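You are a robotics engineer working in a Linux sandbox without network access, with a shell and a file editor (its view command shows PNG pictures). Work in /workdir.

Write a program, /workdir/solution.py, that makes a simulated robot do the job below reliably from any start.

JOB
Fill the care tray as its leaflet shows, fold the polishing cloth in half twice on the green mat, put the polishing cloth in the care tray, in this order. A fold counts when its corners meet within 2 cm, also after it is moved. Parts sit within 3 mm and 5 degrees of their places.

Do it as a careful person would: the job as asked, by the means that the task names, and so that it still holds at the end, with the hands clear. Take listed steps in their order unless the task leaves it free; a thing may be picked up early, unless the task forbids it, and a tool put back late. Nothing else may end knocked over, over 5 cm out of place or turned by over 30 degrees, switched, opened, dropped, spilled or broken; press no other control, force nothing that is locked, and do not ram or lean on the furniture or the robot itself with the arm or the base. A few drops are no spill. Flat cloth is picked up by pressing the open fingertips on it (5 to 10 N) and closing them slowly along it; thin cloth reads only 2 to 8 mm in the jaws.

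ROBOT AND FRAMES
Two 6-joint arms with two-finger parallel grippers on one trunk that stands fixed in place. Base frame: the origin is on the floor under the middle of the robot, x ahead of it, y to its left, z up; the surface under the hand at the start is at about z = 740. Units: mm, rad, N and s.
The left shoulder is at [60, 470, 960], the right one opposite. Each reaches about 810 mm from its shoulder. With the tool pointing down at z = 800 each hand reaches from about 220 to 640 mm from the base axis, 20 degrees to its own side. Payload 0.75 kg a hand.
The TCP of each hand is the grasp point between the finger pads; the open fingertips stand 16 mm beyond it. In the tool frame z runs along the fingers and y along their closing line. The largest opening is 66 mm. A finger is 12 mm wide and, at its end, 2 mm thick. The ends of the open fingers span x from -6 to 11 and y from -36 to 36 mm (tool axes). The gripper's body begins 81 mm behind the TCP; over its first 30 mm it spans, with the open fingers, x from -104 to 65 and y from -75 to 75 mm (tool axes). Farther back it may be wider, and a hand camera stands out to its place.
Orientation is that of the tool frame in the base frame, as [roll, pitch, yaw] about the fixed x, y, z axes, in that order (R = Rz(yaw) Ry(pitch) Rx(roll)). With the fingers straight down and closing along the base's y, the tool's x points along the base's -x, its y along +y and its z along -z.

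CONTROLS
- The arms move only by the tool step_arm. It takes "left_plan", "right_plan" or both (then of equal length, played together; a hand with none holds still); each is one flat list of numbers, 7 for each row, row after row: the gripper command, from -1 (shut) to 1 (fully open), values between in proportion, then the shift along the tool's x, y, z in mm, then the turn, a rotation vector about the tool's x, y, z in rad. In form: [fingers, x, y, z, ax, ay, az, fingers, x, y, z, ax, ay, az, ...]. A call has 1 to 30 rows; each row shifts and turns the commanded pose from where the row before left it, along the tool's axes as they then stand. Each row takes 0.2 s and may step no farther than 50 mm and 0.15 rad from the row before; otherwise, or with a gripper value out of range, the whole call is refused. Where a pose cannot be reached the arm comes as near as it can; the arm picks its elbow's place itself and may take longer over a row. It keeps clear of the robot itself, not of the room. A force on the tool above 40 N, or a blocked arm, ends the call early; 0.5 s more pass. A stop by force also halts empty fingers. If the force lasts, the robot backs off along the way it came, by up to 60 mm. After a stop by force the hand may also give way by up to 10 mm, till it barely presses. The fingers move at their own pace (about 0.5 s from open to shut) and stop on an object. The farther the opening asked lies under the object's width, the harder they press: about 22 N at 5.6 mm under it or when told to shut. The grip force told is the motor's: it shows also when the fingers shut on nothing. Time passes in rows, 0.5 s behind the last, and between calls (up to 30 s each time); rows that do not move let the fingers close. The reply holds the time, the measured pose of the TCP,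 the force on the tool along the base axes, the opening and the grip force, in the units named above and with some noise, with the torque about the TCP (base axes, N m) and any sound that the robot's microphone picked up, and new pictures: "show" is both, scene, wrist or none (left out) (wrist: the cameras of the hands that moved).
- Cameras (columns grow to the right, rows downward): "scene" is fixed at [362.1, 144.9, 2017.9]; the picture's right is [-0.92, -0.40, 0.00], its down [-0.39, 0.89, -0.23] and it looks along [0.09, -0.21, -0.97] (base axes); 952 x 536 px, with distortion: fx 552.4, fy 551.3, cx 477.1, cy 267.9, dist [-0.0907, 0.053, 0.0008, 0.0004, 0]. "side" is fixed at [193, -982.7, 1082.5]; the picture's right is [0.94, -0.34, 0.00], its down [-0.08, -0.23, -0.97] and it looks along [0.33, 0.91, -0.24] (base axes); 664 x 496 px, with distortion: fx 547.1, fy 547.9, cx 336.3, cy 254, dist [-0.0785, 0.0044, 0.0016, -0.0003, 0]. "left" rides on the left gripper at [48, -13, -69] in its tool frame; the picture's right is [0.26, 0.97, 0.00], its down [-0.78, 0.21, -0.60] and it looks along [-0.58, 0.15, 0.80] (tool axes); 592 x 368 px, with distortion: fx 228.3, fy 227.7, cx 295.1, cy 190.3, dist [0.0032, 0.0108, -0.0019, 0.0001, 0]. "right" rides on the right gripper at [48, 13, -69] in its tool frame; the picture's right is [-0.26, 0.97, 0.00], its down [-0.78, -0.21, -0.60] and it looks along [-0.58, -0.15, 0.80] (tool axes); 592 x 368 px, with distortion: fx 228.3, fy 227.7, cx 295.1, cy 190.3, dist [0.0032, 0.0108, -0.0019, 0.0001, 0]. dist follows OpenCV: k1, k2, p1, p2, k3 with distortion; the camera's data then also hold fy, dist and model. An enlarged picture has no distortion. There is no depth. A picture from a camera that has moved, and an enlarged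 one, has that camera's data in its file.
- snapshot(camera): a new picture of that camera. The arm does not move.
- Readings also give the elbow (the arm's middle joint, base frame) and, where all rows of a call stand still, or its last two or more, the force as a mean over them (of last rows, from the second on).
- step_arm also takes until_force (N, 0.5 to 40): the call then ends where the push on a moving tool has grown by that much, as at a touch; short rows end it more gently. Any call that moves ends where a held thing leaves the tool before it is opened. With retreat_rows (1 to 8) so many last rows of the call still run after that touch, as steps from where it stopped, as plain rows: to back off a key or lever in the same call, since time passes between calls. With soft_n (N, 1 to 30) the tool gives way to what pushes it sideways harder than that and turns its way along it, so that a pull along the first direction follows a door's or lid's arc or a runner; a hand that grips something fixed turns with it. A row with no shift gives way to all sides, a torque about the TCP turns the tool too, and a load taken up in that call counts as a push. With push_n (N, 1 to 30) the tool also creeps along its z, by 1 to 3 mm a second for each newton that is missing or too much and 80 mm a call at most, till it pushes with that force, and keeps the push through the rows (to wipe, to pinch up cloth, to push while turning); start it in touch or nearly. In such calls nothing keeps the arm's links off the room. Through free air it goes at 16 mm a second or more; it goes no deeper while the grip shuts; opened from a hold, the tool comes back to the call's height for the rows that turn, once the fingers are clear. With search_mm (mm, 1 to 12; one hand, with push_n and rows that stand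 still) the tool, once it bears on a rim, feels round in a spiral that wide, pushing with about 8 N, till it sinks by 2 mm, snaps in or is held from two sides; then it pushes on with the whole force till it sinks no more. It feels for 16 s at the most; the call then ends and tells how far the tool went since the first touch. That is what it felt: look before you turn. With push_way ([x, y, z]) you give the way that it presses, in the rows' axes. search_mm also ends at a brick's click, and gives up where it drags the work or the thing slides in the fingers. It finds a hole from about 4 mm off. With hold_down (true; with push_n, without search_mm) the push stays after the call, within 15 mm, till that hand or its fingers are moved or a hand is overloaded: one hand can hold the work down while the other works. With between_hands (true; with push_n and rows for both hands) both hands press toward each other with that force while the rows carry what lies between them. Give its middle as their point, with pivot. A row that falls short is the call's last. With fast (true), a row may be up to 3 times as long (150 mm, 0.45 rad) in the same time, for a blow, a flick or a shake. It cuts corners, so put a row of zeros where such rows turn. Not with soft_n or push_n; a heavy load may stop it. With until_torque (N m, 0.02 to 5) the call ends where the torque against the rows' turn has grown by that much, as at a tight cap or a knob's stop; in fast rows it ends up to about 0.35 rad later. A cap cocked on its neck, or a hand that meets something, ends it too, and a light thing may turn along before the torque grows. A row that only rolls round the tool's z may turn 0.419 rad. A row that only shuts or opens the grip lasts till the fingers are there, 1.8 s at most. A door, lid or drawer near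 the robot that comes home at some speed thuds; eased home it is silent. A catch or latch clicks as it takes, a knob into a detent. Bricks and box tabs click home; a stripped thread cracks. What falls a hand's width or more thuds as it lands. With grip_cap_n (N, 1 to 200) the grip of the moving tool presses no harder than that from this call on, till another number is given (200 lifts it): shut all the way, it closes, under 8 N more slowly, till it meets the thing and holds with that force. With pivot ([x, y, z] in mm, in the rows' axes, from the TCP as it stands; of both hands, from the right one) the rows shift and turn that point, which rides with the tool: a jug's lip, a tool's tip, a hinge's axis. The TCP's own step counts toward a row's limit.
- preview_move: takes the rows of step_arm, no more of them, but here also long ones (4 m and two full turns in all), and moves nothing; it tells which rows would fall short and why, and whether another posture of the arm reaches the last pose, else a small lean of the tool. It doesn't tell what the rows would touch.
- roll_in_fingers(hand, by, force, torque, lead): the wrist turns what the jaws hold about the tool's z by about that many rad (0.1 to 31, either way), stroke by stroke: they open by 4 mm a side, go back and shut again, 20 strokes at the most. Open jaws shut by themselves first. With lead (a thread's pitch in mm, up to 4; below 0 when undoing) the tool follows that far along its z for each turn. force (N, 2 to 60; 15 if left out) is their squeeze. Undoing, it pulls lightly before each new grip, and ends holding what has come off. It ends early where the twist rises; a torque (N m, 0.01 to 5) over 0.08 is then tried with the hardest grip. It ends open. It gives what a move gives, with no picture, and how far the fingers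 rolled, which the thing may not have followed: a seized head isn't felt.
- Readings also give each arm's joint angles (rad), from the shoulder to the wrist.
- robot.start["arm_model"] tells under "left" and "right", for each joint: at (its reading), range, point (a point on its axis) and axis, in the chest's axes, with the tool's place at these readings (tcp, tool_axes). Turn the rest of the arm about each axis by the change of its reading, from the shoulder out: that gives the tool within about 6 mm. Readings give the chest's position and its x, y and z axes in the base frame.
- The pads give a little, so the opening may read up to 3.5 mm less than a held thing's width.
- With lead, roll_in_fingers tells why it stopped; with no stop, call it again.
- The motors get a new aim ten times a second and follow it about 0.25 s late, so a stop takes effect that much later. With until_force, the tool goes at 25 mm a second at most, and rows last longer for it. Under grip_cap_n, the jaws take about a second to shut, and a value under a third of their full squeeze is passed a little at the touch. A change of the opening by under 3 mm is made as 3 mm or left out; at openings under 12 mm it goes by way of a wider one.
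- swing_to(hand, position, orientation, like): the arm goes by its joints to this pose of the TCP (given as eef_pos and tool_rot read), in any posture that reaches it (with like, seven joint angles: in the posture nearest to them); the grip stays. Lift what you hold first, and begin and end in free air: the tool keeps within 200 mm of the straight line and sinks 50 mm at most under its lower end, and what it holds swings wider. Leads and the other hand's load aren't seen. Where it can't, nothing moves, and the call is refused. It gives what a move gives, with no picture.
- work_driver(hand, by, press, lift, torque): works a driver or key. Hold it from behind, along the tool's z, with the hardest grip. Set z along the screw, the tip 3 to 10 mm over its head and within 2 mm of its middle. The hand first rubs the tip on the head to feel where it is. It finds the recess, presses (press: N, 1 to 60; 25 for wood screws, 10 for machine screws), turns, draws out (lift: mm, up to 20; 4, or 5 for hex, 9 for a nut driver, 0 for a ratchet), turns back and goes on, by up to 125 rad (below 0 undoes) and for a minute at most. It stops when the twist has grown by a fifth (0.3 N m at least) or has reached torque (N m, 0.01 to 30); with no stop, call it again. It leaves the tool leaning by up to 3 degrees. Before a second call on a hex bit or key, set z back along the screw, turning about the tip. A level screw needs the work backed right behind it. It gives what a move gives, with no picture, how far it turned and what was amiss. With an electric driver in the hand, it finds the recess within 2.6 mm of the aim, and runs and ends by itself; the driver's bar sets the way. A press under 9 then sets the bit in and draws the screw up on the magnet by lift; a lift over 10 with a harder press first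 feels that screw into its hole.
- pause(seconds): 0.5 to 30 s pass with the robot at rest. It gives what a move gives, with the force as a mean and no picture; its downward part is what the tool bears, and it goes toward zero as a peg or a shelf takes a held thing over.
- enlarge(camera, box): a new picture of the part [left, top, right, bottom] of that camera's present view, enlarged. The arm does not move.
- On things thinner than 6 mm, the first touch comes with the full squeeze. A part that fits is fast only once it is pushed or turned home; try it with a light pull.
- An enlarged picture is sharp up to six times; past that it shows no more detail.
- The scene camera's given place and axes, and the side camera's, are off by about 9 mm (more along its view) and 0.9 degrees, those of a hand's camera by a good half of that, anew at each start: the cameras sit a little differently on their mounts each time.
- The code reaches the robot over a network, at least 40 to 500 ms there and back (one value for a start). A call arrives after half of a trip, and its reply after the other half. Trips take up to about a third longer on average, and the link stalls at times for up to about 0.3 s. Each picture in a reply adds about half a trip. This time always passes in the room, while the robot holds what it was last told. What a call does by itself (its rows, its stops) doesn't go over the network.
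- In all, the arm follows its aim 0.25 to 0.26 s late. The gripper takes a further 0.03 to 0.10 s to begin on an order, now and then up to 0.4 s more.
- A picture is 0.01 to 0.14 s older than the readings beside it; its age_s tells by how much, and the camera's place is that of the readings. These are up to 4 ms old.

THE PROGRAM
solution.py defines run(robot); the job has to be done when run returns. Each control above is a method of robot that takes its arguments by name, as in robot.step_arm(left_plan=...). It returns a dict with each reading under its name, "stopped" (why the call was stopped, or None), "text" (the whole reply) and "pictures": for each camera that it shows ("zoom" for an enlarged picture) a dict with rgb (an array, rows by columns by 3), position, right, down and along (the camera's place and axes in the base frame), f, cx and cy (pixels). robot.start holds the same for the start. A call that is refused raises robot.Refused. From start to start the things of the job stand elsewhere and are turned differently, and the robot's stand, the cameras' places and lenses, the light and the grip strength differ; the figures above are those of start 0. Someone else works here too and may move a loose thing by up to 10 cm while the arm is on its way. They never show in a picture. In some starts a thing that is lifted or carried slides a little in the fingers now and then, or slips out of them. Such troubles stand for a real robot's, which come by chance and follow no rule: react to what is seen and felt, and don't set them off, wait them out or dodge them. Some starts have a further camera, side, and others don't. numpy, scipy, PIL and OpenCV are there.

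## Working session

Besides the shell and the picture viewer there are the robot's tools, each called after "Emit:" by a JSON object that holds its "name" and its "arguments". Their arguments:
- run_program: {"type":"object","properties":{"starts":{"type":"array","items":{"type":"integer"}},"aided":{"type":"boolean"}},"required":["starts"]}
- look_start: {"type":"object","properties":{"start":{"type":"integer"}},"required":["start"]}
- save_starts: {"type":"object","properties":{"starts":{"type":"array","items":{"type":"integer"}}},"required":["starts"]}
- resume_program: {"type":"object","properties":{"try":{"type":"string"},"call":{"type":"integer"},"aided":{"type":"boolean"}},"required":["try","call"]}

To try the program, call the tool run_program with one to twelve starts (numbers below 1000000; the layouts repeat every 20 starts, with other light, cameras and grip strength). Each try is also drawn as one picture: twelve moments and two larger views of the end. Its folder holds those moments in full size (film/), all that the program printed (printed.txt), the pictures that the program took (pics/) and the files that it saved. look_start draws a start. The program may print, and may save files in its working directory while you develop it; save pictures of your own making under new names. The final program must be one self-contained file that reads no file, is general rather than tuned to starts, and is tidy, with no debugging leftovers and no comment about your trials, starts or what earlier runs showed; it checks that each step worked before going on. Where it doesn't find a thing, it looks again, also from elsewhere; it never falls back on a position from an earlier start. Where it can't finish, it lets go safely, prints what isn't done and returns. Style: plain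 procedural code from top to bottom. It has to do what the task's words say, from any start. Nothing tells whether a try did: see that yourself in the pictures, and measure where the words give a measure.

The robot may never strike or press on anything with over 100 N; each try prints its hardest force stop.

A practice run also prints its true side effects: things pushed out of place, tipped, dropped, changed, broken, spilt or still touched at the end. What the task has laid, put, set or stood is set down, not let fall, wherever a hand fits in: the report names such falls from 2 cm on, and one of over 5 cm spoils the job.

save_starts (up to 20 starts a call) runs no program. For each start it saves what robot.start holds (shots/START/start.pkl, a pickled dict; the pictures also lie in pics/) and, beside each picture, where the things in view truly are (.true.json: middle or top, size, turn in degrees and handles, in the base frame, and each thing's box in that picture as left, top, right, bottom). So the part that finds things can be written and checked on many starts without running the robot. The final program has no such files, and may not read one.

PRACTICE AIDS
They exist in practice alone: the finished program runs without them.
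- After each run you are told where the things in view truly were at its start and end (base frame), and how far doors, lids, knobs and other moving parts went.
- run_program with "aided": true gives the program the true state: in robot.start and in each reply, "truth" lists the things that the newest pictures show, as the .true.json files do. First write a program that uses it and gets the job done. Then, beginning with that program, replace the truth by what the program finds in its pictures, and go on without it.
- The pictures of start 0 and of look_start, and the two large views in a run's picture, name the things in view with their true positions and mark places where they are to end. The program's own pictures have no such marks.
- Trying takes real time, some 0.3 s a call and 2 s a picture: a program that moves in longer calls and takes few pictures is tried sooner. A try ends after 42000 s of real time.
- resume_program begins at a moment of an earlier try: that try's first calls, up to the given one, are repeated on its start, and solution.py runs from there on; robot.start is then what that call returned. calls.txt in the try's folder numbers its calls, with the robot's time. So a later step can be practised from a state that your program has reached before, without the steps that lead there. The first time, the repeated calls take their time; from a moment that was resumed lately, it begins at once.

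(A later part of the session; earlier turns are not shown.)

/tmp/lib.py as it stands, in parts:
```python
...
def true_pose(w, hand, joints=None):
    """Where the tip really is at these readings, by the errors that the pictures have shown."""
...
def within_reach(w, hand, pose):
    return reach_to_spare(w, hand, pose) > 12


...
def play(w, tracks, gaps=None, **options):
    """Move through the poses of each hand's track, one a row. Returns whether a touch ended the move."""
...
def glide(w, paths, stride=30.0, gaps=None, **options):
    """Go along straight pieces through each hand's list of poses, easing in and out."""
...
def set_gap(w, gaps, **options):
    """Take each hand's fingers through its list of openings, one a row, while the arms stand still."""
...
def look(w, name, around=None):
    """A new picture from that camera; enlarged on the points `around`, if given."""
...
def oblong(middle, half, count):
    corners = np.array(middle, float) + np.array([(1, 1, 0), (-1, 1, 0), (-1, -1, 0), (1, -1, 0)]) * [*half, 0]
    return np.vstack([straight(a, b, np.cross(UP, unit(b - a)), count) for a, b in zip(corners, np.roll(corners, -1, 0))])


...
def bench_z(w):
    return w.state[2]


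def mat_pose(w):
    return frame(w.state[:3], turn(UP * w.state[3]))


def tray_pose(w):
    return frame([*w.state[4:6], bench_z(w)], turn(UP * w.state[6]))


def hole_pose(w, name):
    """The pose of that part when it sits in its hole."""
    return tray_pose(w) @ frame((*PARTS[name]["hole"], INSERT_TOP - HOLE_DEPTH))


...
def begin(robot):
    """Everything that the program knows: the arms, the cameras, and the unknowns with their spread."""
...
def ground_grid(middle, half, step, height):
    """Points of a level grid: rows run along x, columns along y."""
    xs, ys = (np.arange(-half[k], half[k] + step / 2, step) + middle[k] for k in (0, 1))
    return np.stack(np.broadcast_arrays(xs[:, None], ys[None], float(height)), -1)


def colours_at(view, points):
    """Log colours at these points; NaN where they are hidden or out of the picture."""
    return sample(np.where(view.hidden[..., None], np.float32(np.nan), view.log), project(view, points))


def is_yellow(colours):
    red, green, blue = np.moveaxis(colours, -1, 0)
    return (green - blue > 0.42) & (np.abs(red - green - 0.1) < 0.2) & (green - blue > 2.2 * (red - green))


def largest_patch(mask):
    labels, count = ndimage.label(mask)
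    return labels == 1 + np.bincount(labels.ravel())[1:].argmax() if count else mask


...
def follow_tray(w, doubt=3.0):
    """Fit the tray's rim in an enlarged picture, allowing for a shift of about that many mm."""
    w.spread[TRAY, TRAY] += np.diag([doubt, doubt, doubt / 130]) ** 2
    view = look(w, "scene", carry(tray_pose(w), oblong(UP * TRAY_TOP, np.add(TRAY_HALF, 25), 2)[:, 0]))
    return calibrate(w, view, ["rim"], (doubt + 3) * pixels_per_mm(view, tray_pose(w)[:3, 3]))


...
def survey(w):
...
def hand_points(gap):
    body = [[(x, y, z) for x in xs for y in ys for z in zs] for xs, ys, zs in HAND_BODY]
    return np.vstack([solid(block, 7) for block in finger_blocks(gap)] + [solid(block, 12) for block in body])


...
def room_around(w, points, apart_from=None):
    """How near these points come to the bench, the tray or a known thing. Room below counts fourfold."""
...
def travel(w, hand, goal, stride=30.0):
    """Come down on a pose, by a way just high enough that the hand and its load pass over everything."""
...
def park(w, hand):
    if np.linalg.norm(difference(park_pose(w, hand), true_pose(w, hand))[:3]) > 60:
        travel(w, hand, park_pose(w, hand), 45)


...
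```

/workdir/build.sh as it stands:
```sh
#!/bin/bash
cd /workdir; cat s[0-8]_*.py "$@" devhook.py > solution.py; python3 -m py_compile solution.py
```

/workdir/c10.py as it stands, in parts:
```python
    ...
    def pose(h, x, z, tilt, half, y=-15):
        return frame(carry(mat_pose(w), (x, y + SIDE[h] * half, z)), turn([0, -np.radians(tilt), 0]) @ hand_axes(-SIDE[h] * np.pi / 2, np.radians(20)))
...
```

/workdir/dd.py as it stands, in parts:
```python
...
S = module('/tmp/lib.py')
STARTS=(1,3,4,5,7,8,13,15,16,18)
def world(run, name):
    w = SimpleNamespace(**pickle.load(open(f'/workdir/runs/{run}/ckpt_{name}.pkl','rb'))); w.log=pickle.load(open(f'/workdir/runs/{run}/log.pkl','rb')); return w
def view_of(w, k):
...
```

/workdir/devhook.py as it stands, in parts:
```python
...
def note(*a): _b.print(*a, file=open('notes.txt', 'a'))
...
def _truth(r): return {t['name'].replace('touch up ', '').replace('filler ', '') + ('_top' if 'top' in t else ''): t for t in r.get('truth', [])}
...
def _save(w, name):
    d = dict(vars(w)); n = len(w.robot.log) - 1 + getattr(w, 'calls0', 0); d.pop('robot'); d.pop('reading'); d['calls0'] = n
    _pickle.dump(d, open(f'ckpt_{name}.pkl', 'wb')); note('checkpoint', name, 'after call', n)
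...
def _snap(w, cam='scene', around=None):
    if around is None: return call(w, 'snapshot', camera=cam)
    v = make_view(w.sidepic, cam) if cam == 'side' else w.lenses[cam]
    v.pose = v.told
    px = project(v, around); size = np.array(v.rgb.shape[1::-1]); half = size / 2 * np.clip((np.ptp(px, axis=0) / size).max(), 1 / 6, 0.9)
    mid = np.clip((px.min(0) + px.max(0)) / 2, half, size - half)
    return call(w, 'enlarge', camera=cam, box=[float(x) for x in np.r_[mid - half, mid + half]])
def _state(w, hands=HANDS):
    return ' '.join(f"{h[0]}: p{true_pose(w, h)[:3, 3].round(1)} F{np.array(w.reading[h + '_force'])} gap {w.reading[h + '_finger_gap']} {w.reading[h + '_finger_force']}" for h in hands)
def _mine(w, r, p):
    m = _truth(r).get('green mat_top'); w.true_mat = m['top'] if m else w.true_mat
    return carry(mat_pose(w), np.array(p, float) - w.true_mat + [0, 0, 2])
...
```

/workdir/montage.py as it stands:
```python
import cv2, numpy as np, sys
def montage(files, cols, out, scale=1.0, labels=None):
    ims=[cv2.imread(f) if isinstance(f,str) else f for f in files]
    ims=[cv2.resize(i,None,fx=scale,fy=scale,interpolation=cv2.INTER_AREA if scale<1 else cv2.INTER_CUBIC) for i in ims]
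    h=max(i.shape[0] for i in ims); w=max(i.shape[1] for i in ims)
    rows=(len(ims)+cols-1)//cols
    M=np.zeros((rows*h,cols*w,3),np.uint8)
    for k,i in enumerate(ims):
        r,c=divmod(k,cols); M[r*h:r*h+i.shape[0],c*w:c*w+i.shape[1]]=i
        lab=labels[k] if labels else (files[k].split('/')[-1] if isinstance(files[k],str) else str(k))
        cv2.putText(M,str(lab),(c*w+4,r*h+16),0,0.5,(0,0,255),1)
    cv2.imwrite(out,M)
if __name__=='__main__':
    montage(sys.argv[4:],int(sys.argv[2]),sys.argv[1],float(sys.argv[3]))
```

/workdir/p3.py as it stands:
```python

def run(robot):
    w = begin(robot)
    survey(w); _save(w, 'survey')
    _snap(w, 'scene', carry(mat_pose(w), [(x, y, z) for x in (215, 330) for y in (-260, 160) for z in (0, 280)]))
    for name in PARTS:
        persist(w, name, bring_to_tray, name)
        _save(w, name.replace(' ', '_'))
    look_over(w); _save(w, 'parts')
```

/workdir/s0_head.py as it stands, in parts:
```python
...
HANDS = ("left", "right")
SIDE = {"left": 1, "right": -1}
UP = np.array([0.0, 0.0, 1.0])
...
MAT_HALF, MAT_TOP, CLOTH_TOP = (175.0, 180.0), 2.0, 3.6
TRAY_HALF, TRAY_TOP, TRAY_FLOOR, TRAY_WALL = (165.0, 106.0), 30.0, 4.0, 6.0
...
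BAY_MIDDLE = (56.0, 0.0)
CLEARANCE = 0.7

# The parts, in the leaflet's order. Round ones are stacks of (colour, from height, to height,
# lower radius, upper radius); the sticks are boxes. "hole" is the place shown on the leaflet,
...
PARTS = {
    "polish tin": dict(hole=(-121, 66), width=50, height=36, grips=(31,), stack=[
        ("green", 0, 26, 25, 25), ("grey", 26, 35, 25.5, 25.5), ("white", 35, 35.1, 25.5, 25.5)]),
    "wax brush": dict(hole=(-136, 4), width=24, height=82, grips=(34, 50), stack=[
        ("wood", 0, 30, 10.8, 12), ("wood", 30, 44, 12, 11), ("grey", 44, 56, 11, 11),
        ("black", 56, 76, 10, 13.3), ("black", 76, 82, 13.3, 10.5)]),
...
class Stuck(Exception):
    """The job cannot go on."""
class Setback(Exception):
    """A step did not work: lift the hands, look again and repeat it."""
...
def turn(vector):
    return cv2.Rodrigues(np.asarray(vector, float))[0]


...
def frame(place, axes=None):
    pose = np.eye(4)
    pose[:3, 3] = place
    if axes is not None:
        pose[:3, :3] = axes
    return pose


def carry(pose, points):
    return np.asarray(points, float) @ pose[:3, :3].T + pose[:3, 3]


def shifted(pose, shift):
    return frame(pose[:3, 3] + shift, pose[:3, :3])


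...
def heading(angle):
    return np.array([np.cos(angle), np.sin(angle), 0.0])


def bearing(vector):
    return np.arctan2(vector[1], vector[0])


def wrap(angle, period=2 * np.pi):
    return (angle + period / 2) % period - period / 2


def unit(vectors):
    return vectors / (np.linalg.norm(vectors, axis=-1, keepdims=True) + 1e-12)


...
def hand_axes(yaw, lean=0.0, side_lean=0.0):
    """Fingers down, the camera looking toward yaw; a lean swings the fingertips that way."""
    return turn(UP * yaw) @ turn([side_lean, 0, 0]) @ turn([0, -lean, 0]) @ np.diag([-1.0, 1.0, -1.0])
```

View /workdir/v/a.png

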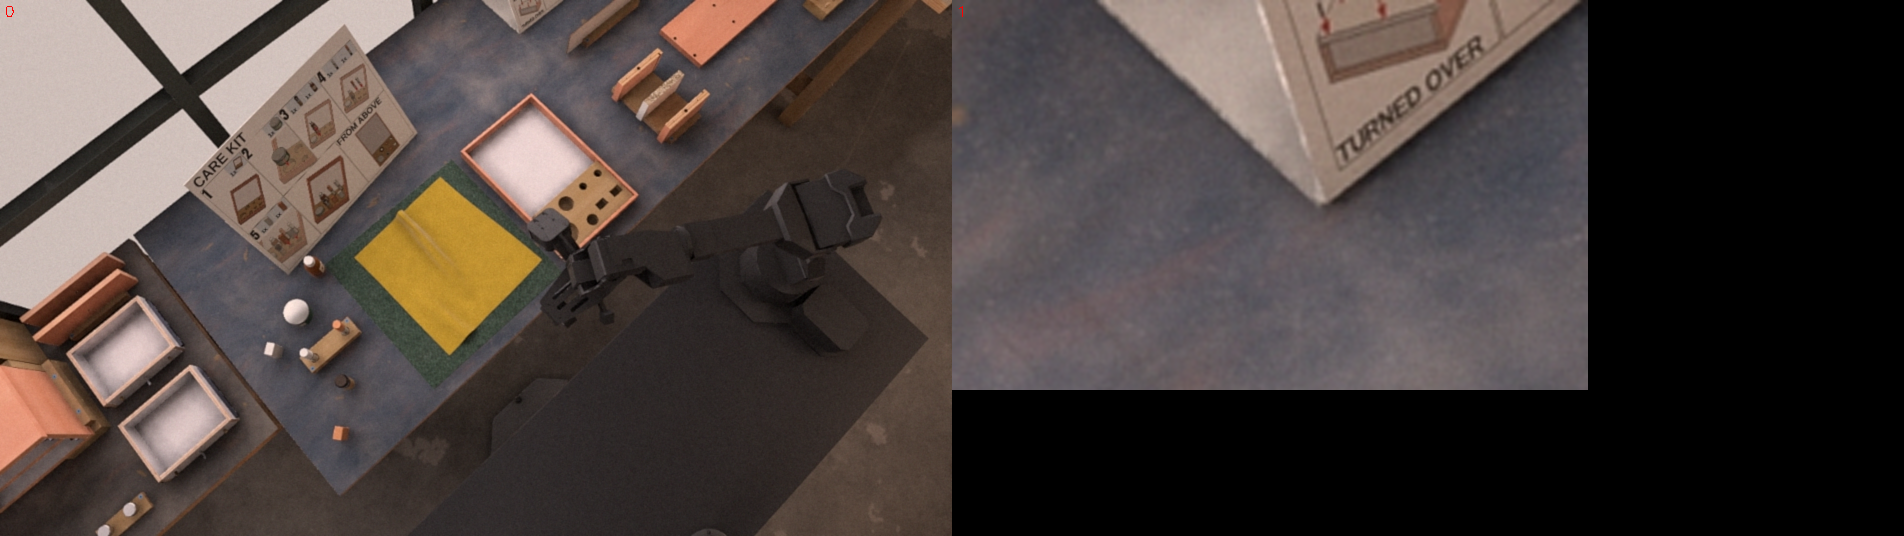

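```bash
cd /workdir && sed -i '/_snap(w/d' p3.py && ./build.sh p3.py && cat p3.py && cat cx.py c8.py c10.py c11.py
```

```text
def run(robot):
    w = begin(robot)
    survey(w); _save(w, 'survey')
    for name in PARTS:
        persist(w, name, bring_to_tray, name)
        _save(w, name.replace(' ', '_'))
    look_over(w); _save(w, 'parts')

def pinch(w, hand, spot, axes, opening, force=6):
    go_high(w, hand, frame(spot + UP * 25, axes), 130)
    set_gap(w, {hand: opening})
    glide(w, {hand: [frame(spot + UP * 8, axes)]}, 10)
    print(bool(glide(w, {hand: [frame(spot - UP * 10, axes)]}, 3, until_force=3)), _state(w, [hand]))
    gaps = np.r_[[opening] * 5, np.arange(opening - 3.5, 0, -3.5), 0, 0, 0]
    print(set_gap(w, {hand: gaps}, push_n=force, push_way=[float(v) for v in -axes[2]]), _state(w, [hand]))

def sweep(w, hand, edge, inward, depth, thick, yaw, lean=0.0, outside=8.0, force=6):
    """pin at depth inside the edge, sweep the outer finger in"""
    G = depth + outside
    base = hand_axes(yaw, lean); axis = np.cross(inward, UP)
    def pose(g, lift=0.0):
        tilt = np.arcsin(min(0.3, thick / max(g, 1)))
        R = turn(axis * tilt)
        pin = np.r_[(edge + inward * depth)[:2], bench_z(w) + MAT_TOP + thick + lift]
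        return frame(pin - R @ inward * g / 2, R @ base)
    go_high(w, hand, pose(G, 30), 130); set_gap(w, {hand: G})
    glide(w, {hand: [pose(G, 12)]}, 10)
    print(bool(glide(w, {hand: [pose(G, -10)]}, 3, until_force=3)), _state(w, [hand]))
    dz = true_pose(w, hand)[2, 3] - pose(G)[2, 3]
    gaps = np.r_[[G] * 4, np.arange(G - 3.5, 0, -3.5), 0, 0, 0]
    print(play(w, {hand: [pose(max(g, 6), dz) for g in gaps]}, {hand: gaps}, push_n=force, push_way=[float(v) for v in -base[2]]), _state(w, [hand]))
    return base

def fold1(w, C, G=56, off=2):
    NL, NR, FR, FL = C
    inset, grips = 22, {}
    mids = {'left': (NL + FL) / 2, 'right': (NR + FR) / 2}
    across = unit(mids['left'] - mids['right']); ahead = np.cross(across, UP)
    for hand in HANDS:
        spot = mids[hand] - SIDE[hand] * across * inset + ahead * off
        axes = hand_axes(bearing(-SIDE[hand] * across), np.radians(20))
        pinch(w, hand, spot, axes, G, 7)
        grips[hand] = true_pose(w, hand)
    half = np.linalg.norm(grips['left'][:3, 3] - grips['right'][:3, 3]) / 2 + 8
    def pose(h, x, z, tilt, y=-15):
        return frame(carry(mat_pose(w), (x, y + SIDE[h] * half, z)), turn([0, -np.radians(tilt), 0]) @ hand_axes(-SIDE[h] * np.pi / 2, np.radians(20)))
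    glide(w, {h: [shifted(grips[h], UP * 90), pose(h, 20, 160, 0)] for h in HANDS}, 15); call(w, 'pause', seconds=0.5)
    r = _snap(w, 'side', carry(mat_pose(w), oblong((0, -100, 100), (120, 100), 2)[:, 0]))
    C = _mine(w, r, _truth(r)['polishing cloth']['own_corners'])
    print('hang', [(true_pose(w, h)[2, 3] - C[k, 2]).round() for h, k in (('left', 0), ('left', 3), ('right', 1), ('right', 2))])
    _save(w, 'hang')
    glide(w, {h: [pose(h, 0, 125, 10), pose(h, -60, 75, 30), pose(h, -110, 30, 40), pose(h, -140, 12, 40)] for h in HANDS}, 12)
    _side(w)
    set_gap(w, {h: np.linspace(8, 44, 4) for h in HANDS}); _side(w)
    glide(w, {h: [pose(h, -160, 60, 40), pose(h, -160, 150, 0)] for h in HANDS}, 15)
    glide(w, {h: [park_pose(w, h)] for h in HANDS})
    _side(w); return _corners(w, 'fold1')

def run(robot):
    w = _load(robot, '009_start12', 'survey')
    C = np.array([[329, 104, 743], [344, -174, 743], [630, -144, 743], [617, 112, 743.]])
    fold1(w, C); _save(w, 'fold1')

def carry_test(w, edge, inward, depth=34, thick=8, yaw=np.pi / 2, lean=0.0):
    hand = 'right'
    axes = sweep(w, hand, edge, inward, depth, thick, yaw, lean)
    _snap(w, hand); _corners(w, 'pinched')
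    here = true_pose(w, hand)
    glide(w, {hand: [frame(here[:3, 3] + inward * 30 + UP * 80, axes), frame(here[:3, 3] + inward * 70 + UP * 170, axes)]}, 12); print(_state(w, [hand])); _side(w)
    _corners(w, 'hang'); _save(w, 'hang2')

def run(robot):
    w = _load(robot, '019_start12', 'hang')
    print(np.linalg.norm(true_pose(w, 'left')[:3, 3] - true_pose(w, 'right')[:3, 3]), _state(w))
    def pose(h, x, z, tilt, half, y=-15):
        return frame(carry(mat_pose(w), (x, y + SIDE[h] * half, z)), turn([0, -np.radians(tilt), 0]) @ hand_axes(-SIDE[h] * np.pi / 2, np.radians(20)))
    for half in (119, 123, 127):
        glide(w, {h: [pose(h, 20, 160, 0, half)] for h in HANDS}, 3)
        print(half, np.linalg.norm(true_pose(w, 'left')[:3, 3] - true_pose(w, 'right')[:3, 3]).round(1), _state(w))
    glide(w, {h: [pose(h, 0, 125, 10, half), pose(h, -60, 75, 30, half), pose(h, -110, 30, 40, half), pose(h, -145, 12, 40, half)] for h in HANDS}, 12)
    _side(w)
    glide(w, {h: [pose(h, -145, 12, 40, half - 4)] for h in HANDS}, 12)
    set_gap(w, {h: np.linspace(8, 22, 4) for h in HANDS}); _side(w)
    glide(w, {h: [true_pose(w, h) @ frame([0, 0, -45]), pose(h, -160, 150, 0, half + 30)] for h in HANDS}, 15)
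    glide(w, {h: [park_pose(w, h)] for h in HANDS})
    _side(w); C = _corners(w, 'fold1'); _save(w, 'fold1')
    hand = 'right'
    near = w.hull[np.argsort(w.hull[:, 0])[:2]]; near = near[near[:, 1].argmin()]
    edge = (near + (C[1] + C[2]) / 2) / 2; inward = heading(np.radians(90))
    axes = sweep(w, hand, edge, inward, 28, 3.5, np.radians(0))
    here = true_pose(w, hand); travel = (C[0, 1] + C[3, 1]) / 2 - 17 - here[1, 3]
    for y, z in ((20, 60), (90, 120), (165, 80), (travel, 18)):
        glide(w, {hand: [frame(here[:3, 3] + inward * y + UP * z, hand_axes(np.radians(0), 0, np.radians(y / 10)))]}, 12)
    _corners(w, 'down')
    set_gap(w, {hand: np.linspace(8, 40, 6)})
    glide(w, {hand: [shifted(true_pose(w, hand), UP * 80)]}, 12)
    park(w, hand); _side(w)
    _corners(w, 'end'); _save(w, 'fold2')
    H = w.hull[np.argsort(w.hull[:, 0])[:2]]
    carry_test(w, H.mean(0), heading(0))

def run(robot):
    w = _load(robot, '022_start12', 'hang2'); hand = 'right'
    here = true_pose(w, hand)
    bay = carry(tray_pose(w), (*BAY_MIDDLE, TRAY_FLOOR))
    glide(w, {hand: [frame([bay[0], -120, here[2, 3] + 40], hand_axes(0.7)), frame(bay + [0, -50, 185], hand_axes(0))]}, 20); _side(w); _corners(w, 'over')
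    path = [frame(bay + [0, y, z], hand_axes(0, 0, -np.radians(t))) for y, z, t in ((-52, 125, 10), (0, 80, 25), (40, 38, 35), (62, 14, 35))]
    glide(w, {hand: path[:2]}, 10); _side(w)
    glide(w, {hand: path[2:]}, 10); _side(w); _corners(w, 'down')
    set_gap(w, {hand: np.linspace(10, 26, 5)}); _side(w)
    glide(w, {hand: [true_pose(w, hand) @ frame([0, 0, -50]), frame(bay + [0, 90, 170], hand_axes(0))]}, 12)
    park(w, hand); _side(w)
    _corners(w, 'in bay')
```

Emit:
{"name": "run_program", "arguments": {"starts": [13]}}

```text
start 13: the program ran to its end; ended at 589 s after 251 calls; force stops 0; side effects: none; picture: runs/032_start13/film.png
truly, at the start (base frame, mm): polish tin middle [644.0, 268.0, 758.0], turned -165.0 degrees; oil bottle middle [691.0, 182.0, 784.0], turned -3.0 degrees; wax brush middle [467.0, 283.0, 781.0], turned -112.0 degrees; beech touch up pen middle [550.0, 220.0, 792.0], turned -90.0 degrees; white touch up pen middle [550.0, 300.0, 792.0], turned -90.0 degrees; beech filler stick middle [400.0, 352.0, 770.0], turned -49.0 degrees; white filler stick middle [613.0, 350.0, 770.0], turned -53.0 degrees; polishing cloth middle [528.0, -30.0, 744.0], its own corners [[375.0, 96.0, 743.0], [394.0, -181.0, 743.0], [679.0, -148.0, 743.0], [664.0, 108.0, 743.0]], 94% lying open; green mat top [520.0, -15.0, 742.0], turned -90.0 degrees; care tray top [576.0, -320.0, 744.0], turned -90.0 degrees; care tray middle [520.0, -320.0, 755.0], turned -90.0 degrees
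truly, at the end (base frame, mm): polish tin middle [399.0, -254.0, 764.0], turned -155.0 degrees; oil bottle middle [446.0, -301.0, 790.0], turned -25.0 degrees; wax brush middle [382.0, -317.0, 787.0], turned -167.0 degrees; beech touch up pen middle [450.0, -355.0, 794.0], turned -103.0 degrees; white touch up pen middle [450.0, -400.0, 794.0], turned -104.0 degrees; beech filler stick middle [395.0, -356.0, 776.0], turned -90.0 degrees; white filler stick middle [395.0, -401.0, 776.0], turned -89.0 degrees; polishing cloth middle [528.0, -30.0, 744.0], its own corners [[376.0, 97.0, 743.0], [394.0, -181.0, 743.0], [679.0, -148.0, 743.0], [664.0, 108.0, 743.0]], 94% lying open; green mat top [520.0, -15.0, 742.0], turned -90.0 degrees; care tray top [576.0, -320.0, 744.0], turned -90.0 degrees; riser side middle [415.0, -630.0, 780.0], turned 90.0 degrees; riser divider middle [485.0, -630.0, 780.0], turned 90.0 degrees; riser side middle [555.0, -630.0, 780.0], turned 90.0 degrees; care tray middle [520.0, -320.0, 755.0], turned -90.0 degrees; small drawer box middle [620.0, 580.0, 762.0], turned -90.0 degrees
cpu 18.6
```

```bash
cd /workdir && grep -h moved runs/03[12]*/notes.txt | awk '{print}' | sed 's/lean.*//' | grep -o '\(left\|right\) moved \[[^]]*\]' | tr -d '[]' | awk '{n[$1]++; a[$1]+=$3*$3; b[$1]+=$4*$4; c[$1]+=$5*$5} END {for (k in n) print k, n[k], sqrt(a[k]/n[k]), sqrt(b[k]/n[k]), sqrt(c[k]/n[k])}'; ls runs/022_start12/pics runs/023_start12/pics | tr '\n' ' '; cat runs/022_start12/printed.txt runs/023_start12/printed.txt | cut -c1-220
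```

```text
left 45 1.26771 1.23717 0.918869
right 45 2.74728 2.33166 0.616092
runs/022_start12/pics: 082_zoom.json 082_zoom.png 088_zoom.json 088_zoom.png 092_zoom.json 092_zoom.png 096_zoom.json 096_zoom.png 097_zoom.json 097_zoom.png 109_zoom.json 109_zoom.png 114_zoom.json 114_zoom.png 115_zoom.json 115_zoom.png 122_right.json 122_right.png 123_zoom.json 123_zoom.png 126_zoom.json 126_zoom.png 127_zoom.json 127_zoom.png  runs/023_start12/pics: 128_zoom.json 128_zoom.png 130_zoom.json 130_zoom.png 131_zoom.json 131_zoom.png 133_zoom.json 133_zoom.png 136_zoom.json 136_zoom.png 137_zoom.json 137_zoom.png 139_zoom.json 139_zoom.png 142_zoom.json 142_zoom.png 143_zoom.json 143_zoom.png 228.84408239005433 l: p[498.2  79.5 906.5] F[-4.6  3.7 -0.5] gap 2.9 23.5 r: p[ 492.1 -149.2  901.4] F[-0.2  0.8 -2.1] gap 2.9 22.9
119 235.5 l: p[497.2  83.2 899.3] F[-0.3 -1.3  0.6] gap 2.9 23.1 r: p[ 493.3 -152.3  901. ] F[ 5.3  3.3 -0.3] gap 2.9 23.4
123 239.8 l: p[493.1  84.5 894.7] F[ 5.6 -6.  -0.6] gap 2.9 22.6 r: p[ 493.9 -155.2  901.8] F[ 6.1  3.9 -1.2] gap 2.9 23.3
127 241.8 l: p[491.8  85.7 899.1] F[ 5.7 -7.4 -0.6] gap 2.9 23.0 r: p[ 489.3 -156.   901. ] F[ 5.2  6.9 -0.2] gap 2.9 22.8
fold1 [[440, 111, 743], [445, -178, 743], [448, -178, 745], [438, 109, 745]] hull [[314, 101], [318, -178], [448, -178], [440, 111]] 769.0 0.46
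checkpoint fold1 after call 75
True r: p[ 380.8 -167.5  745.4] F[-1.9 -1.   2.8] gap 36.4 0.1
None r: p[ 388.1 -145.7  747.3] F[-3.  -4.5  7. ] gap 5.0 14.3
down [[440, 111, 743], [444, 106, 761], [448, 109, 761], [439, 111, 745]] hull [[313, 103], [319, -26], [450, -27], [448, 109]] 785.0 0.23
end [[440, 111, 743], [443, 105, 748], [450, 111, 745], [439, 111, 745]] hull [[313, 103], [320, -31], [450, -29], [450, 111]] 777.0 0.24
checkpoint fold2 after call 90
True r: p[330.4  35.7 748.1] F[ 0.1 -0.6  2.1] gap 40.7 0.2
None r: p[347.9  45.  745.9] F[-2.9 -1.1  8.2] gap 8.6 22.1
pinched [[441, 111, 743], [450, 105, 747], [452, 111, 745], [441, 111, 745]] hull [[336, 111], [321, -20], [449, -29], [452, 111]] 777.0 0.22
r: p[398.9   5.8 896. ] F[-2.1 -1.9  0.6] gap 7.6 19.1
hang [[387, 51, 775], [419, 50, 783], [406, 56, 778], [391, 54, 781]] hull [[370, -55], [430, -72], [423, 69], [379, 59]] 923.0 0.08
checkpoint hang2 after call 100
cpu 1.7
over [[570, -365, 809], [572, -396, 817], [573, -391, 813], [571, -373, 815]] hull [[453, -419], [585, -406], [594, -375], [467, -350]] 955.0 0.09
down [[574, -366, 745], [570, -375, 749], [580, -372, 748], [575, -370, 746]] hull [[436, -348], [580, -372], [591, -247], [468, -231]] 780.0 0.22
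in bay [[575, -366, 745], [571, -375, 749], [581, -372, 748], [575, -370, 746]] hull [[435, -348], [581, -372], [598, -246], [458, -225]] 766.0 0.24
cpu 0.8
```

```bash
cd /workdir && python3 - <<'E'
import cv2
from montage import montage
fs=['022_start12/pics/097','022_start12/pics/115','022_start12/pics/096','022_start12/pics/114','023_start12/pics/143','023_start12/pics/128']
ims=[]
for f in fs:
    im=cv2.imread('runs/'+f+'_zoom.png'); s=min(640/im.shape[1],400/im.shape[0]); ims.append(cv2.resize(im,None,fx=s,fy=s,interpolation=cv2.INTER_AREA))
montage(ims,2,'v/a.png')
E
```

```text
(no output)
```

View /workdir/v/a.png

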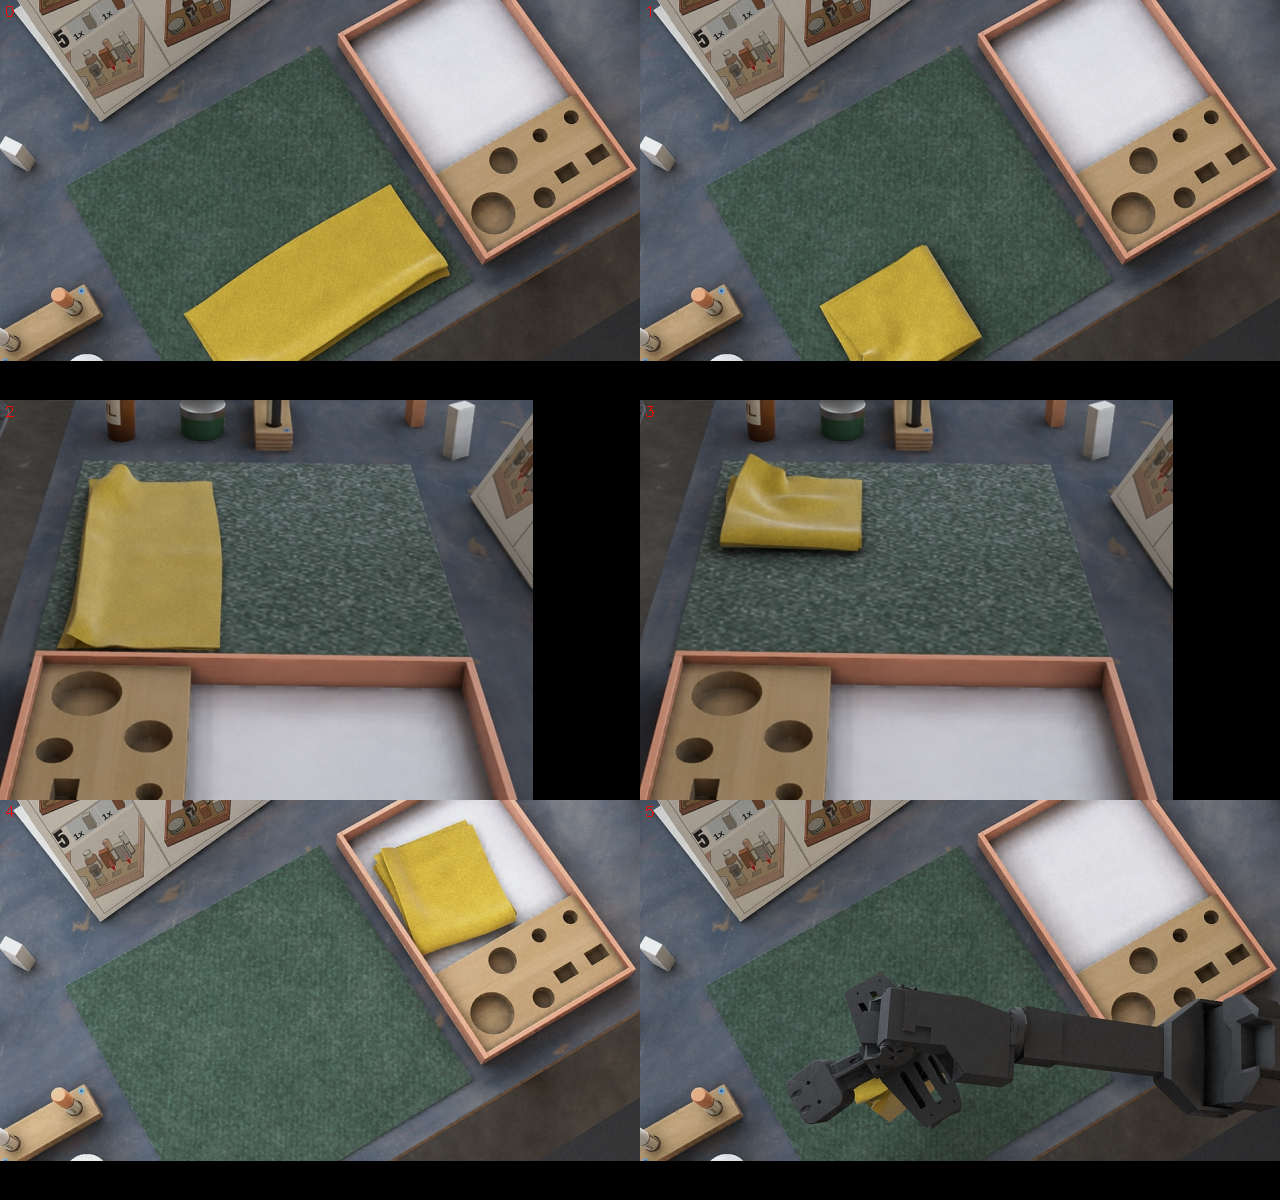

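```bash
cd /workdir && cat > s6_cloth.py <<'E'
# ---------------------------------------------------------------- seeing the cloth

def cloth_points(w, view, middle, half, step):
    """The points of a level grid that the cloth covers in this picture."""
    grid = ground_grid(middle, half, step, bench_z(w) + CLOTH_TOP)
    patch = largest_patch(ndimage.binary_opening(is_yellow(colours_at(view, grid)), iterations=2))
    return grid[ndimage.binary_fill_holes(patch)]


def see_cloth(w):
    """The corners of the cloth's outline (near left, near right, far right, far left), and its area."""
    for hand in HANDS:
        park(w, hand)
    points = cloth_points(w, look(w, "scene"), mat_pose(w)[:3, 3], (350, 600), 3)
    if len(points) < 300:
        raise Setback("the cloth was not found")
    middle, half = (points.min(0) + points.max(0)) / 2, np.ptp(points, axis=0)[:2] / 2 + 25
    points = cloth_points(w, look(w, "scene", ground_grid(middle, half, 20, middle[2]).reshape(-1, 3)), middle, half, 0.7)
    yaw = wrap(np.radians(cv2.minAreaRect(points[:, :2].astype(np.float32))[2]), np.pi / 2)
    corners = np.array([points[(points @ heading(yaw + np.radians(angle))).argmax()] for angle in (135, -135, -45, 45)])
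    note('   cloth', corners[:, :2].round(1).tolist(), 'sides', np.linalg.norm(corners - np.roll(corners, -1, 0), axis=1).round(), 'area', round(len(points) * 0.49))
    return corners, len(points) * 0.7 ** 2


# ---------------------------------------------------------------- gripping the cloth

def reachable(w, hand, poses, gap):
    points = hand_points(gap)
    high = points[points[:, 2] < -20]
    return all(within_reach(w, hand, pose) and room_around(w, carry(pose, high)) > 5 for pose in poses)


def gather(w, hand, pose_at, opening):
    """Press the open fingertips on the cloth and shut them slowly. `pose_at` gives the pose for each opening."""
    arm, first = w.arms[hand], pose_at(opening)
    arm.gap = opening
    travel(w, hand, shifted(first, UP * 16))
    for attempt in range(3):
        glide(w, {hand: [shifted(first, UP * 5)]}, 4)
        miss = carry(np.linalg.inv(first), true_pose(w, hand)[:3, 3] - UP * 5)
        note('   miss', miss)
        if np.abs(miss[:2]).max() < 2.5 or attempt == 2:
            break
        glide(w, {hand: [shifted(first, UP * 35), shifted(first, UP * 16)]}, 8)
    touched = glide(w, {hand: [shifted(first, -UP * 5)]}, 3, until_force=4)
    offset = (true_pose(w, hand) - first)[:3, 3]
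    note('   touch', touched, offset, _state(w, [hand]))
    gaps = np.r_[[opening] * 5, np.arange(opening - 3.5, 0, -3.5), 0, 0, 0]
    play(w, {hand: [shifted(pose_at(gap), offset) for gap in gaps]}, {hand: gaps},
         push_n=6.5, push_way=[float(value) for value in -first[2, :3]])
    gap = w.reading[hand + "_finger_gap"]
    note('   shut', (true_pose(w, hand) - pose_at(0))[:3, 3], _state(w, [hand]))
    if gap < 1.2:
        set_gap(w, {hand: [opening] * 2})
        raise Setback(f"the {hand} hand did not get the cloth")
    arm.load = gap
    return gap


def sweeping(edge, inward, axes, depth, thickness):
    """The pose for each opening when one fingertip pins the layers that deep and the other sweeps their edge in."""
    def pose_at(gap):
        tilt = turn(np.cross(inward, UP) * np.arcsin(min(0.3, thickness / max(gap, 6))))
        pin = edge + inward * depth + UP * (MAT_TOP + thickness - CLOTH_TOP)
        return frame(pin - tilt @ inward * max(gap, 6) / 2, tilt @ axes)
    return pose_at


def release(w, hands, opening, back):
    """Open the fingers only a little, so that the layers stay, and draw them back along themselves."""
    set_gap(w, {hand: np.linspace(8, opening, 5) for hand in hands})
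    glide(w, {hand: [shifted(true_pose(w, hand), back(true_pose(w, hand)))] for hand in hands}, 12)


# ---------------------------------------------------------------- folding

def fold_first(w):
    """Pinch both ends of the middle line, lift till the halves hang together, and lay them down toward the robot."""
    corners, area = see_cloth(w)
    middles = {"left": corners[[0, 3]].mean(0), "right": corners[[1, 2]].mean(0)}
    across = unit(middles["left"] - middles["right"])
    half = np.linalg.norm(corners[[0, 1]] - corners[[3, 2]], axis=1).mean() / 2 - PINCH_INSET + 5

    def way(hand, lean, shift):
        side = SIDE[hand]
        grip = frame(middles[hand] - side * PINCH_INSET * across + np.cross(across, UP) * getattr(w, 'off', 0), hand_axes(bearing(-side * across), lean))
        steps = [(15, 160, 0, 0), (0, 125, 10, 0), (-60, 75, 30, 0), (-110, 30, 40, 0), (-145, 12, 40, 0), (-145, 12, 40, 4)]
        return [grip] + [mat_pose(w) @ frame((x, shift + side * (half - ease), z), turn([0, -np.radians(tilt), 0]) @ hand_axes(-side * np.pi / 2, lean))
                         for x, z, tilt, ease in steps]

    plans = []
    for shift in (-15, 0, 15, 30):
        leans = {hand: next((lean for lean in np.radians(np.arange(20, 45, 4)) if reachable(w, hand, way(hand, lean, shift), 30)), np.inf)
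                 for hand in HANDS}
        plans.append((sum(leans.values()), shift, leans))
    price, shift, leans = min(plans, key=lambda plan: plan[:2])
    if price == np.inf:
        raise Stuck("the cloth is out of reach")
    note('fold 1: shift', shift, 'leans', np.degrees(list(leans.values())), 'half', round(half, 1))
    ways = {hand: way(hand, leans[hand], shift) for hand in HANDS}
    for hand in HANDS:
        gather(w, hand, lambda gap: ways[hand][0], 56.0)
    glide(w, {hand: [shifted(true_pose(w, hand), UP * 90), ways[hand][1]] for hand in HANDS}, 15)
    note('   hang', np.linalg.norm((true_pose(w, 'left') - true_pose(w, 'right'))[:3, 3]).round(1), _state(w))
    _hang(w)
    glide(w, {hand: ways[hand][1:6] for hand in HANDS}, 12)
    note('   laid', np.linalg.norm((true_pose(w, 'left') - true_pose(w, 'right'))[:3, 3]).round(1), _state(w))
    glide(w, {hand: ways[hand][6:] for hand in HANDS})
    release(w, HANDS, 22, lambda pose: -45 * pose[:3, 2])


def fold_second(w):
    """Sweep up the middle of one short edge, both layers, and carry it over to the other."""
    corners, area = see_cloth(w)
    _judge(w, 'FOLD1')

    def way(hand, lean):
        near, far, other = corners[[0, 3, 2] if hand == "left" else [1, 2, 3]]
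        inward, edge = unit(other - far), (near + far) / 2
        yaw, length = bearing(inward) + SIDE[hand] * np.pi / 2, 2 * ((far + other) / 2 - edge) @ inward
        steps = [(50, 60, 2), (120, 120, 9), (195, 80, 17), (length - 17, 20, 26)]
        return [sweeping(edge, inward, hand_axes(yaw, lean), 28, 3.5)] + [
            frame(edge + along * inward + UP * z, hand_axes(yaw, lean, -SIDE[hand] * np.radians(tilt))) for along, z, tilt in steps]

    plans = [(hand, way(hand, lean)) for lean in np.radians(getattr(w, 'leans2', [0, 8, 15, 22, 30])) for hand in HANDS[::-1]]
    plans = [(hand, poses) for hand, poses in plans if reachable(w, hand, [poses[0](36), poses[0](0)] + poses[1:], 36)]
    if not plans:
        raise Stuck("the folded cloth is out of reach")
    hand, (pose_at, *poses) = plans[0]
    note('fold 2:', hand, 'lean', np.degrees(np.arcsin(poses[0][0, 2])).round())
    gather(w, hand, pose_at, 36.0)
    glide(w, {hand: poses[:2]}, 12)
    glide(w, {hand: poses[2:]}, 12)
    note('   laid', (true_pose(w, hand) - poses[-1])[:3, 3], _state(w, [hand]))
    _judge(w, 'down', True)
    release(w, [hand], 40, lambda pose: UP * 80)


def stow_cloth(w):
    """Sweep up all four layers at the near edge, let them hang over the bay and lay them down in it."""
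    corners, area = see_cloth(w)
    _judge(w, 'FOLD2')
    follow_tray(w)
    hand, edge, inward = "right", corners[:2].mean(0), unit(np.cross(corners[0] - corners[1], UP))

    def way(lean):
        axes = hand_axes(bearing(inward) + np.pi / 2, lean)
        steps = [(-45, 185, 0), (-48, 125, 10), (-10, 80, 22), (25, 38, 30), (45, 14, 30)]
        return [sweeping(edge, inward, axes, 34, 8), frame(edge + 55 * inward + UP * 80, axes), frame(edge + 90 * inward + UP * 185, axes)] + [
            tray_pose(w) @ frame((BAY_MIDDLE[0] + 8, y, TRAY_FLOOR + z), hand_axes(0, lean, -np.radians(tilt))) for y, z, tilt in steps]

    plans = [way(lean) for lean in np.radians(getattr(w, 'leans3', [0, 8, 15, 22, 30, 38]))]
    plans = [poses for poses in plans if reachable(w, hand, [poses[0](42), poses[0](0)] + poses[1:], 30)]
    if not plans:
        raise Stuck("the folded cloth is out of reach")
    pose_at, *poses = plans[0]
    note('carry: lean', np.degrees(np.arccos(-poses[0][2, 2])).round())
    gather(w, hand, pose_at, 42.0)
    glide(w, {hand: poses[:2]}, 12)
    glide(w, {hand: poses[2:3]}, 20)
    note('   over', _state(w, [hand]))
    glide(w, {hand: poses[3:]}, 10)
    release(w, [hand], 26, lambda pose: -50 * pose[:3, 2])
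    see_cloth(w)
    _judge(w, 'BAY')


E
python3 - <<'E'
s=open('/workdir/s0_head.py').read()
s=s.replace("CLEARANCE = 0.7\n","CLEARANCE = 0.7\nPINCH_INSET = 22.0                          # how far inside its side edges the flat cloth is pinched\n")
open('/workdir/s0_head.py','w').write(s)
s=open('/workdir/devhook.py').read()
s+='''
def _last_truth(w):
    for _, _, r in w.robot.log[::-1]:
        if r.get('pictures'): return r
def _judge(w, tag, snap=False):
    if 'truth' not in w.robot.start: return
    if snap: _snap(w, 'scene', carry(mat_pose(w), oblong((0, 0, 0), (200, 220), 2)[:, 0]))
    r = _last_truth(w); c = _truth(r).get('polishing cloth')
    if c is None: note(tag, 'cloth not seen'); return
    C = _mine(w, r, c['own_corners']); d = lambda a, b: (C[a] - C[b]).round().astype(int).tolist(); n = lambda a, b: round(float(np.linalg.norm(C[a] - C[b])))
    if tag == 'FOLD1': note(tag, 'gaps', n(0, 3), n(1, 2), d(0, 3), d(1, 2), 'at', C[[3, 2], :2].round().tolist(), 'top', c['top_z'])
    else: note(tag, 'worst', max(n(a, b) for a in range(4) for b in range(a)), 'NR-NL', d(1, 0), 'FR-FL', d(2, 3), 'NL-FL', d(0, 3), 'NR-FR', d(1, 2), 'top', c['top_z'])
    if tag == 'BAY': note('   hull in bay', (carry(np.linalg.inv(tray_pose(w)), _mine(w, r, c['corners']))[:, :2] - BAY_MIDDLE).round().tolist())
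def _hang(w):
    if 'truth' not in w.robot.start: return
    r = _snap(w, 'scene', carry(mat_pose(w), oblong((0, 0, 80), (200, 220), 2)[:, 0])); c = _truth(r).get('polishing cloth')
    if c is None: return
    C = _mine(w, r, c['own_corners']); note('   HANG near, far', [(true_pose(w, h)[2, 3] - C[k, 2]).round() for h, k in (('left', 0), ('left', 3), ('right', 1), ('right', 2))])
def _fake(w):
    w.seated = list(PARTS); w.parts = {n: hole_pose(w, n) for n in PARTS}
    for _, _, r in w.robot.log:
        m = _truth(r).get('green mat_top')
        if m: w.true_mat = m['top']
'''
open('/workdir/devhook.py','w').write(s)
E
cat > q1.py <<'E'

def run(robot):
    w = begin(robot)
    survey(w); _fake(w); _save(w, 'survey')
    fold_first(w); _save(w, 'fold1')
    fold_second(w); _save(w, 'fold2')
    stow_cloth(w)
E
cat > d14.py <<'E'
from dd import *
import glob
S.note=print; S.park=lambda w,h:None
for st in STARTS:
    w=world(f'024_start{st}','survey'); T={}
    for x in w.log: T.update(S._truth(x[2]))
    w.true_mat=T['green mat_top']['top']; C=S._mine(w,{},T['polishing cloth']['own_corners'])
    v=view_of(w,51); S.look=lambda *a:v
    c,a=S.see_cloth(w); print(st,(c-C)[:,:2].round(1).tolist())
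E
python3 d14.py; ./build.sh q1.py
```

```text
   cloth [[361.2, 97.3], [351.4, -180.6], [636.3, -144.9], [618.1, 109.2]] sides [278. 287. 255. 257.] area 77163
1 [[28.7, 0.2], [0.0, -0.8], [0.0, 2.0], [-2.3, 1.1]]
   cloth [[337.0, 184.3], [326.5, -92.2], [613.5, -89.4], [625.4, 165.4]] sides [277. 287. 255. 289.] area 76983
3 [[1.1, -0.7], [-0.3, 0.7], [-0.3, -1.3], [1.6, -1.5]]
   cloth [[327.3, 116.4], [330.8, -160.1], [617.1, -141.9], [615.7, 112.9]] sides [277. 287. 255. 288.] area 76828
4 [[-0.9, -2.5], [0.4, -1.0], [-0.3, 1.0], [-0.6, -0.2]]
   cloth [[282.3, 132.9], [282.3, -141.5], [568.6, -129.6], [571.4, 125.9]] sides [274. 287. 256. 289.] area 77143
5 [[-2.3, -1.9], [-1.6, 0.7], [-1.2, 0.2], [-1.2, -0.4]]
   cloth [[270.8, 167.4], [303.7, -107.7], [587.2, -59.4], [557.8, 194.0]] sides [277. 288. 255. 288.] area 77244
7 [[-1.1, -1.0], [-0.2, -0.9], [0.1, 0.4], [-1.2, -0.3]]
   cloth [[329.0, 213.1], [354.9, -62.7], [638.4, -22.1], [616.0, 232.7]] sides [277. 286. 256. 288.] area 76787
8 [[-0.2, -2.6], [1.5, -1.5], [0.3, 0.8], [-1.1, 0.8]]
   cloth [[376.0, 93.5], [398.4, -182.3], [677.7, -118.6], [665.1, 108.9]] sides [277. 286. 228. 290.] area 77242
13 [[-1.7, -1.4], [0.4, -0.3], [-5.1, 29.1], [-1.5, 0.7]]
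   cloth [[381.1, 198.7], [390.2, -78.5], [673.7, -38.6], [652.7, 215.5]] sides [277. 286. 255. 272.] area 76688
15 [[16.4, 0.2], [1.7, -0.1], [1.3, 1.0], [1.0, 0.1]]
   cloth [[309.7, 92.3], [365.0, -179.3], [637.3, -117.7], [594.6, 134.3]] sides [277. 279. 256. 288.] area 76713
16 [[-0.3, -1.7], [8.2, 0.6], [0.7, 0.3], [-0.2, -0.6]]
   cloth [[306.8, 91.1], [348.8, -149.7], [628.8, -87.4], [586.1, 165.3]] sides [244. 287. 256. 289.] area 76901
18 [[3.6, -33.9], [-0.3, -0.4], [-0.2, 0.9], [-2.5, 0.3]]
```

```bash
cd /workdir && cat > d15.py <<'E'
from dd import *
ims=[]
for st in (1,13,15,16,18,8):
    w=world(f'024_start{st}','survey'); v=view_of(w,51)
    g=S.ground_grid(S.mat_pose(w)[:3,3],(220,220),1.2,S.bench_z(w)+3.6)
    c=S.colours_at(v,g); im=np.nan_to_num(np.exp(c)-12).clip(0,255).astype(np.uint8)[...,::-1].copy()
    m=S.is_yellow(c).astype(np.uint8); e=cv2.morphologyEx(m,cv2.MORPH_GRADIENT,np.ones((2,2)))>0; im[e]=(255,0,255)
    ims.append(im[::-1,::-1])
montage(ims,3,'v/a.png')
E
python3 d15.py
```

```text
(no output)
```

View /workdir/v/a.png

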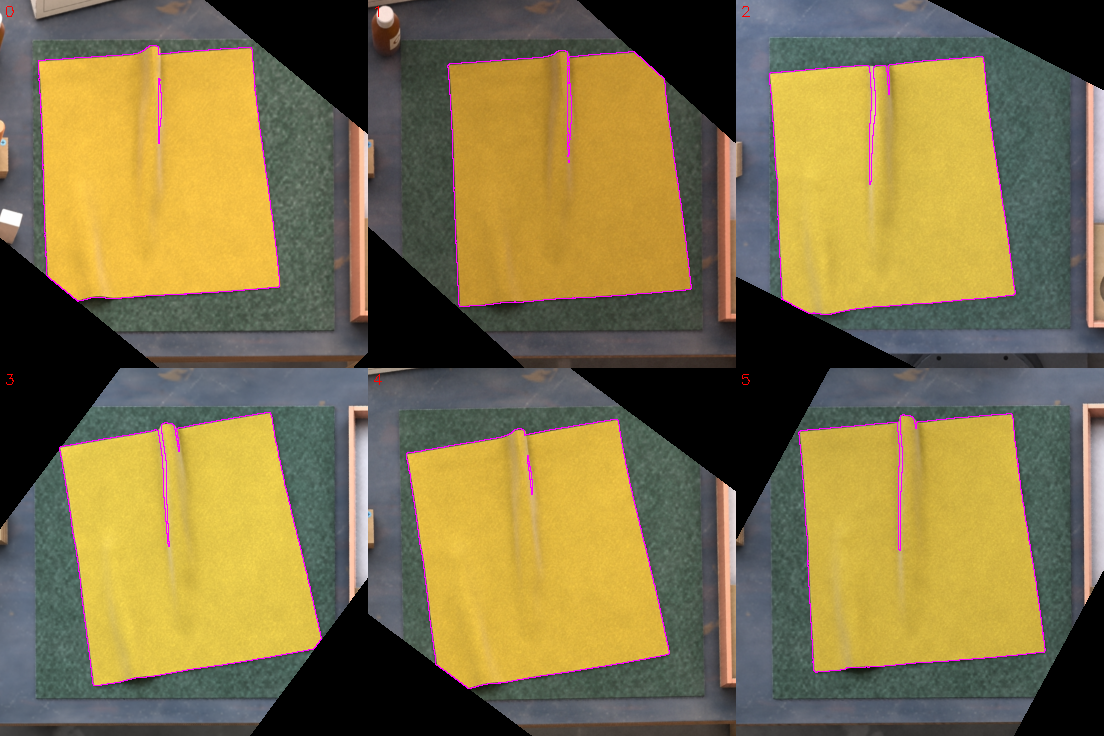

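```bash
cd /workdir && python3 - <<'E'
s=open('s6_cloth.py').read()
s=s.replace("""    patch = largest_patch(ndimage.binary_opening(is_yellow(colours_at(view, grid)), iterations=2))
    return grid[ndimage.binary_fill_holes(patch)]""","""    patch = ndimage.binary_opening(is_yellow(colours_at(view, grid)), np.ones((3, 3)))
    return grid[ndimage.binary_fill_holes(largest_patch(ndimage.binary_closing(patch, iterations=round(5 / step))))]""")
open('s6_cloth.py','w').write(s)
E
./build.sh q1.py
```

```text
(no output)
```

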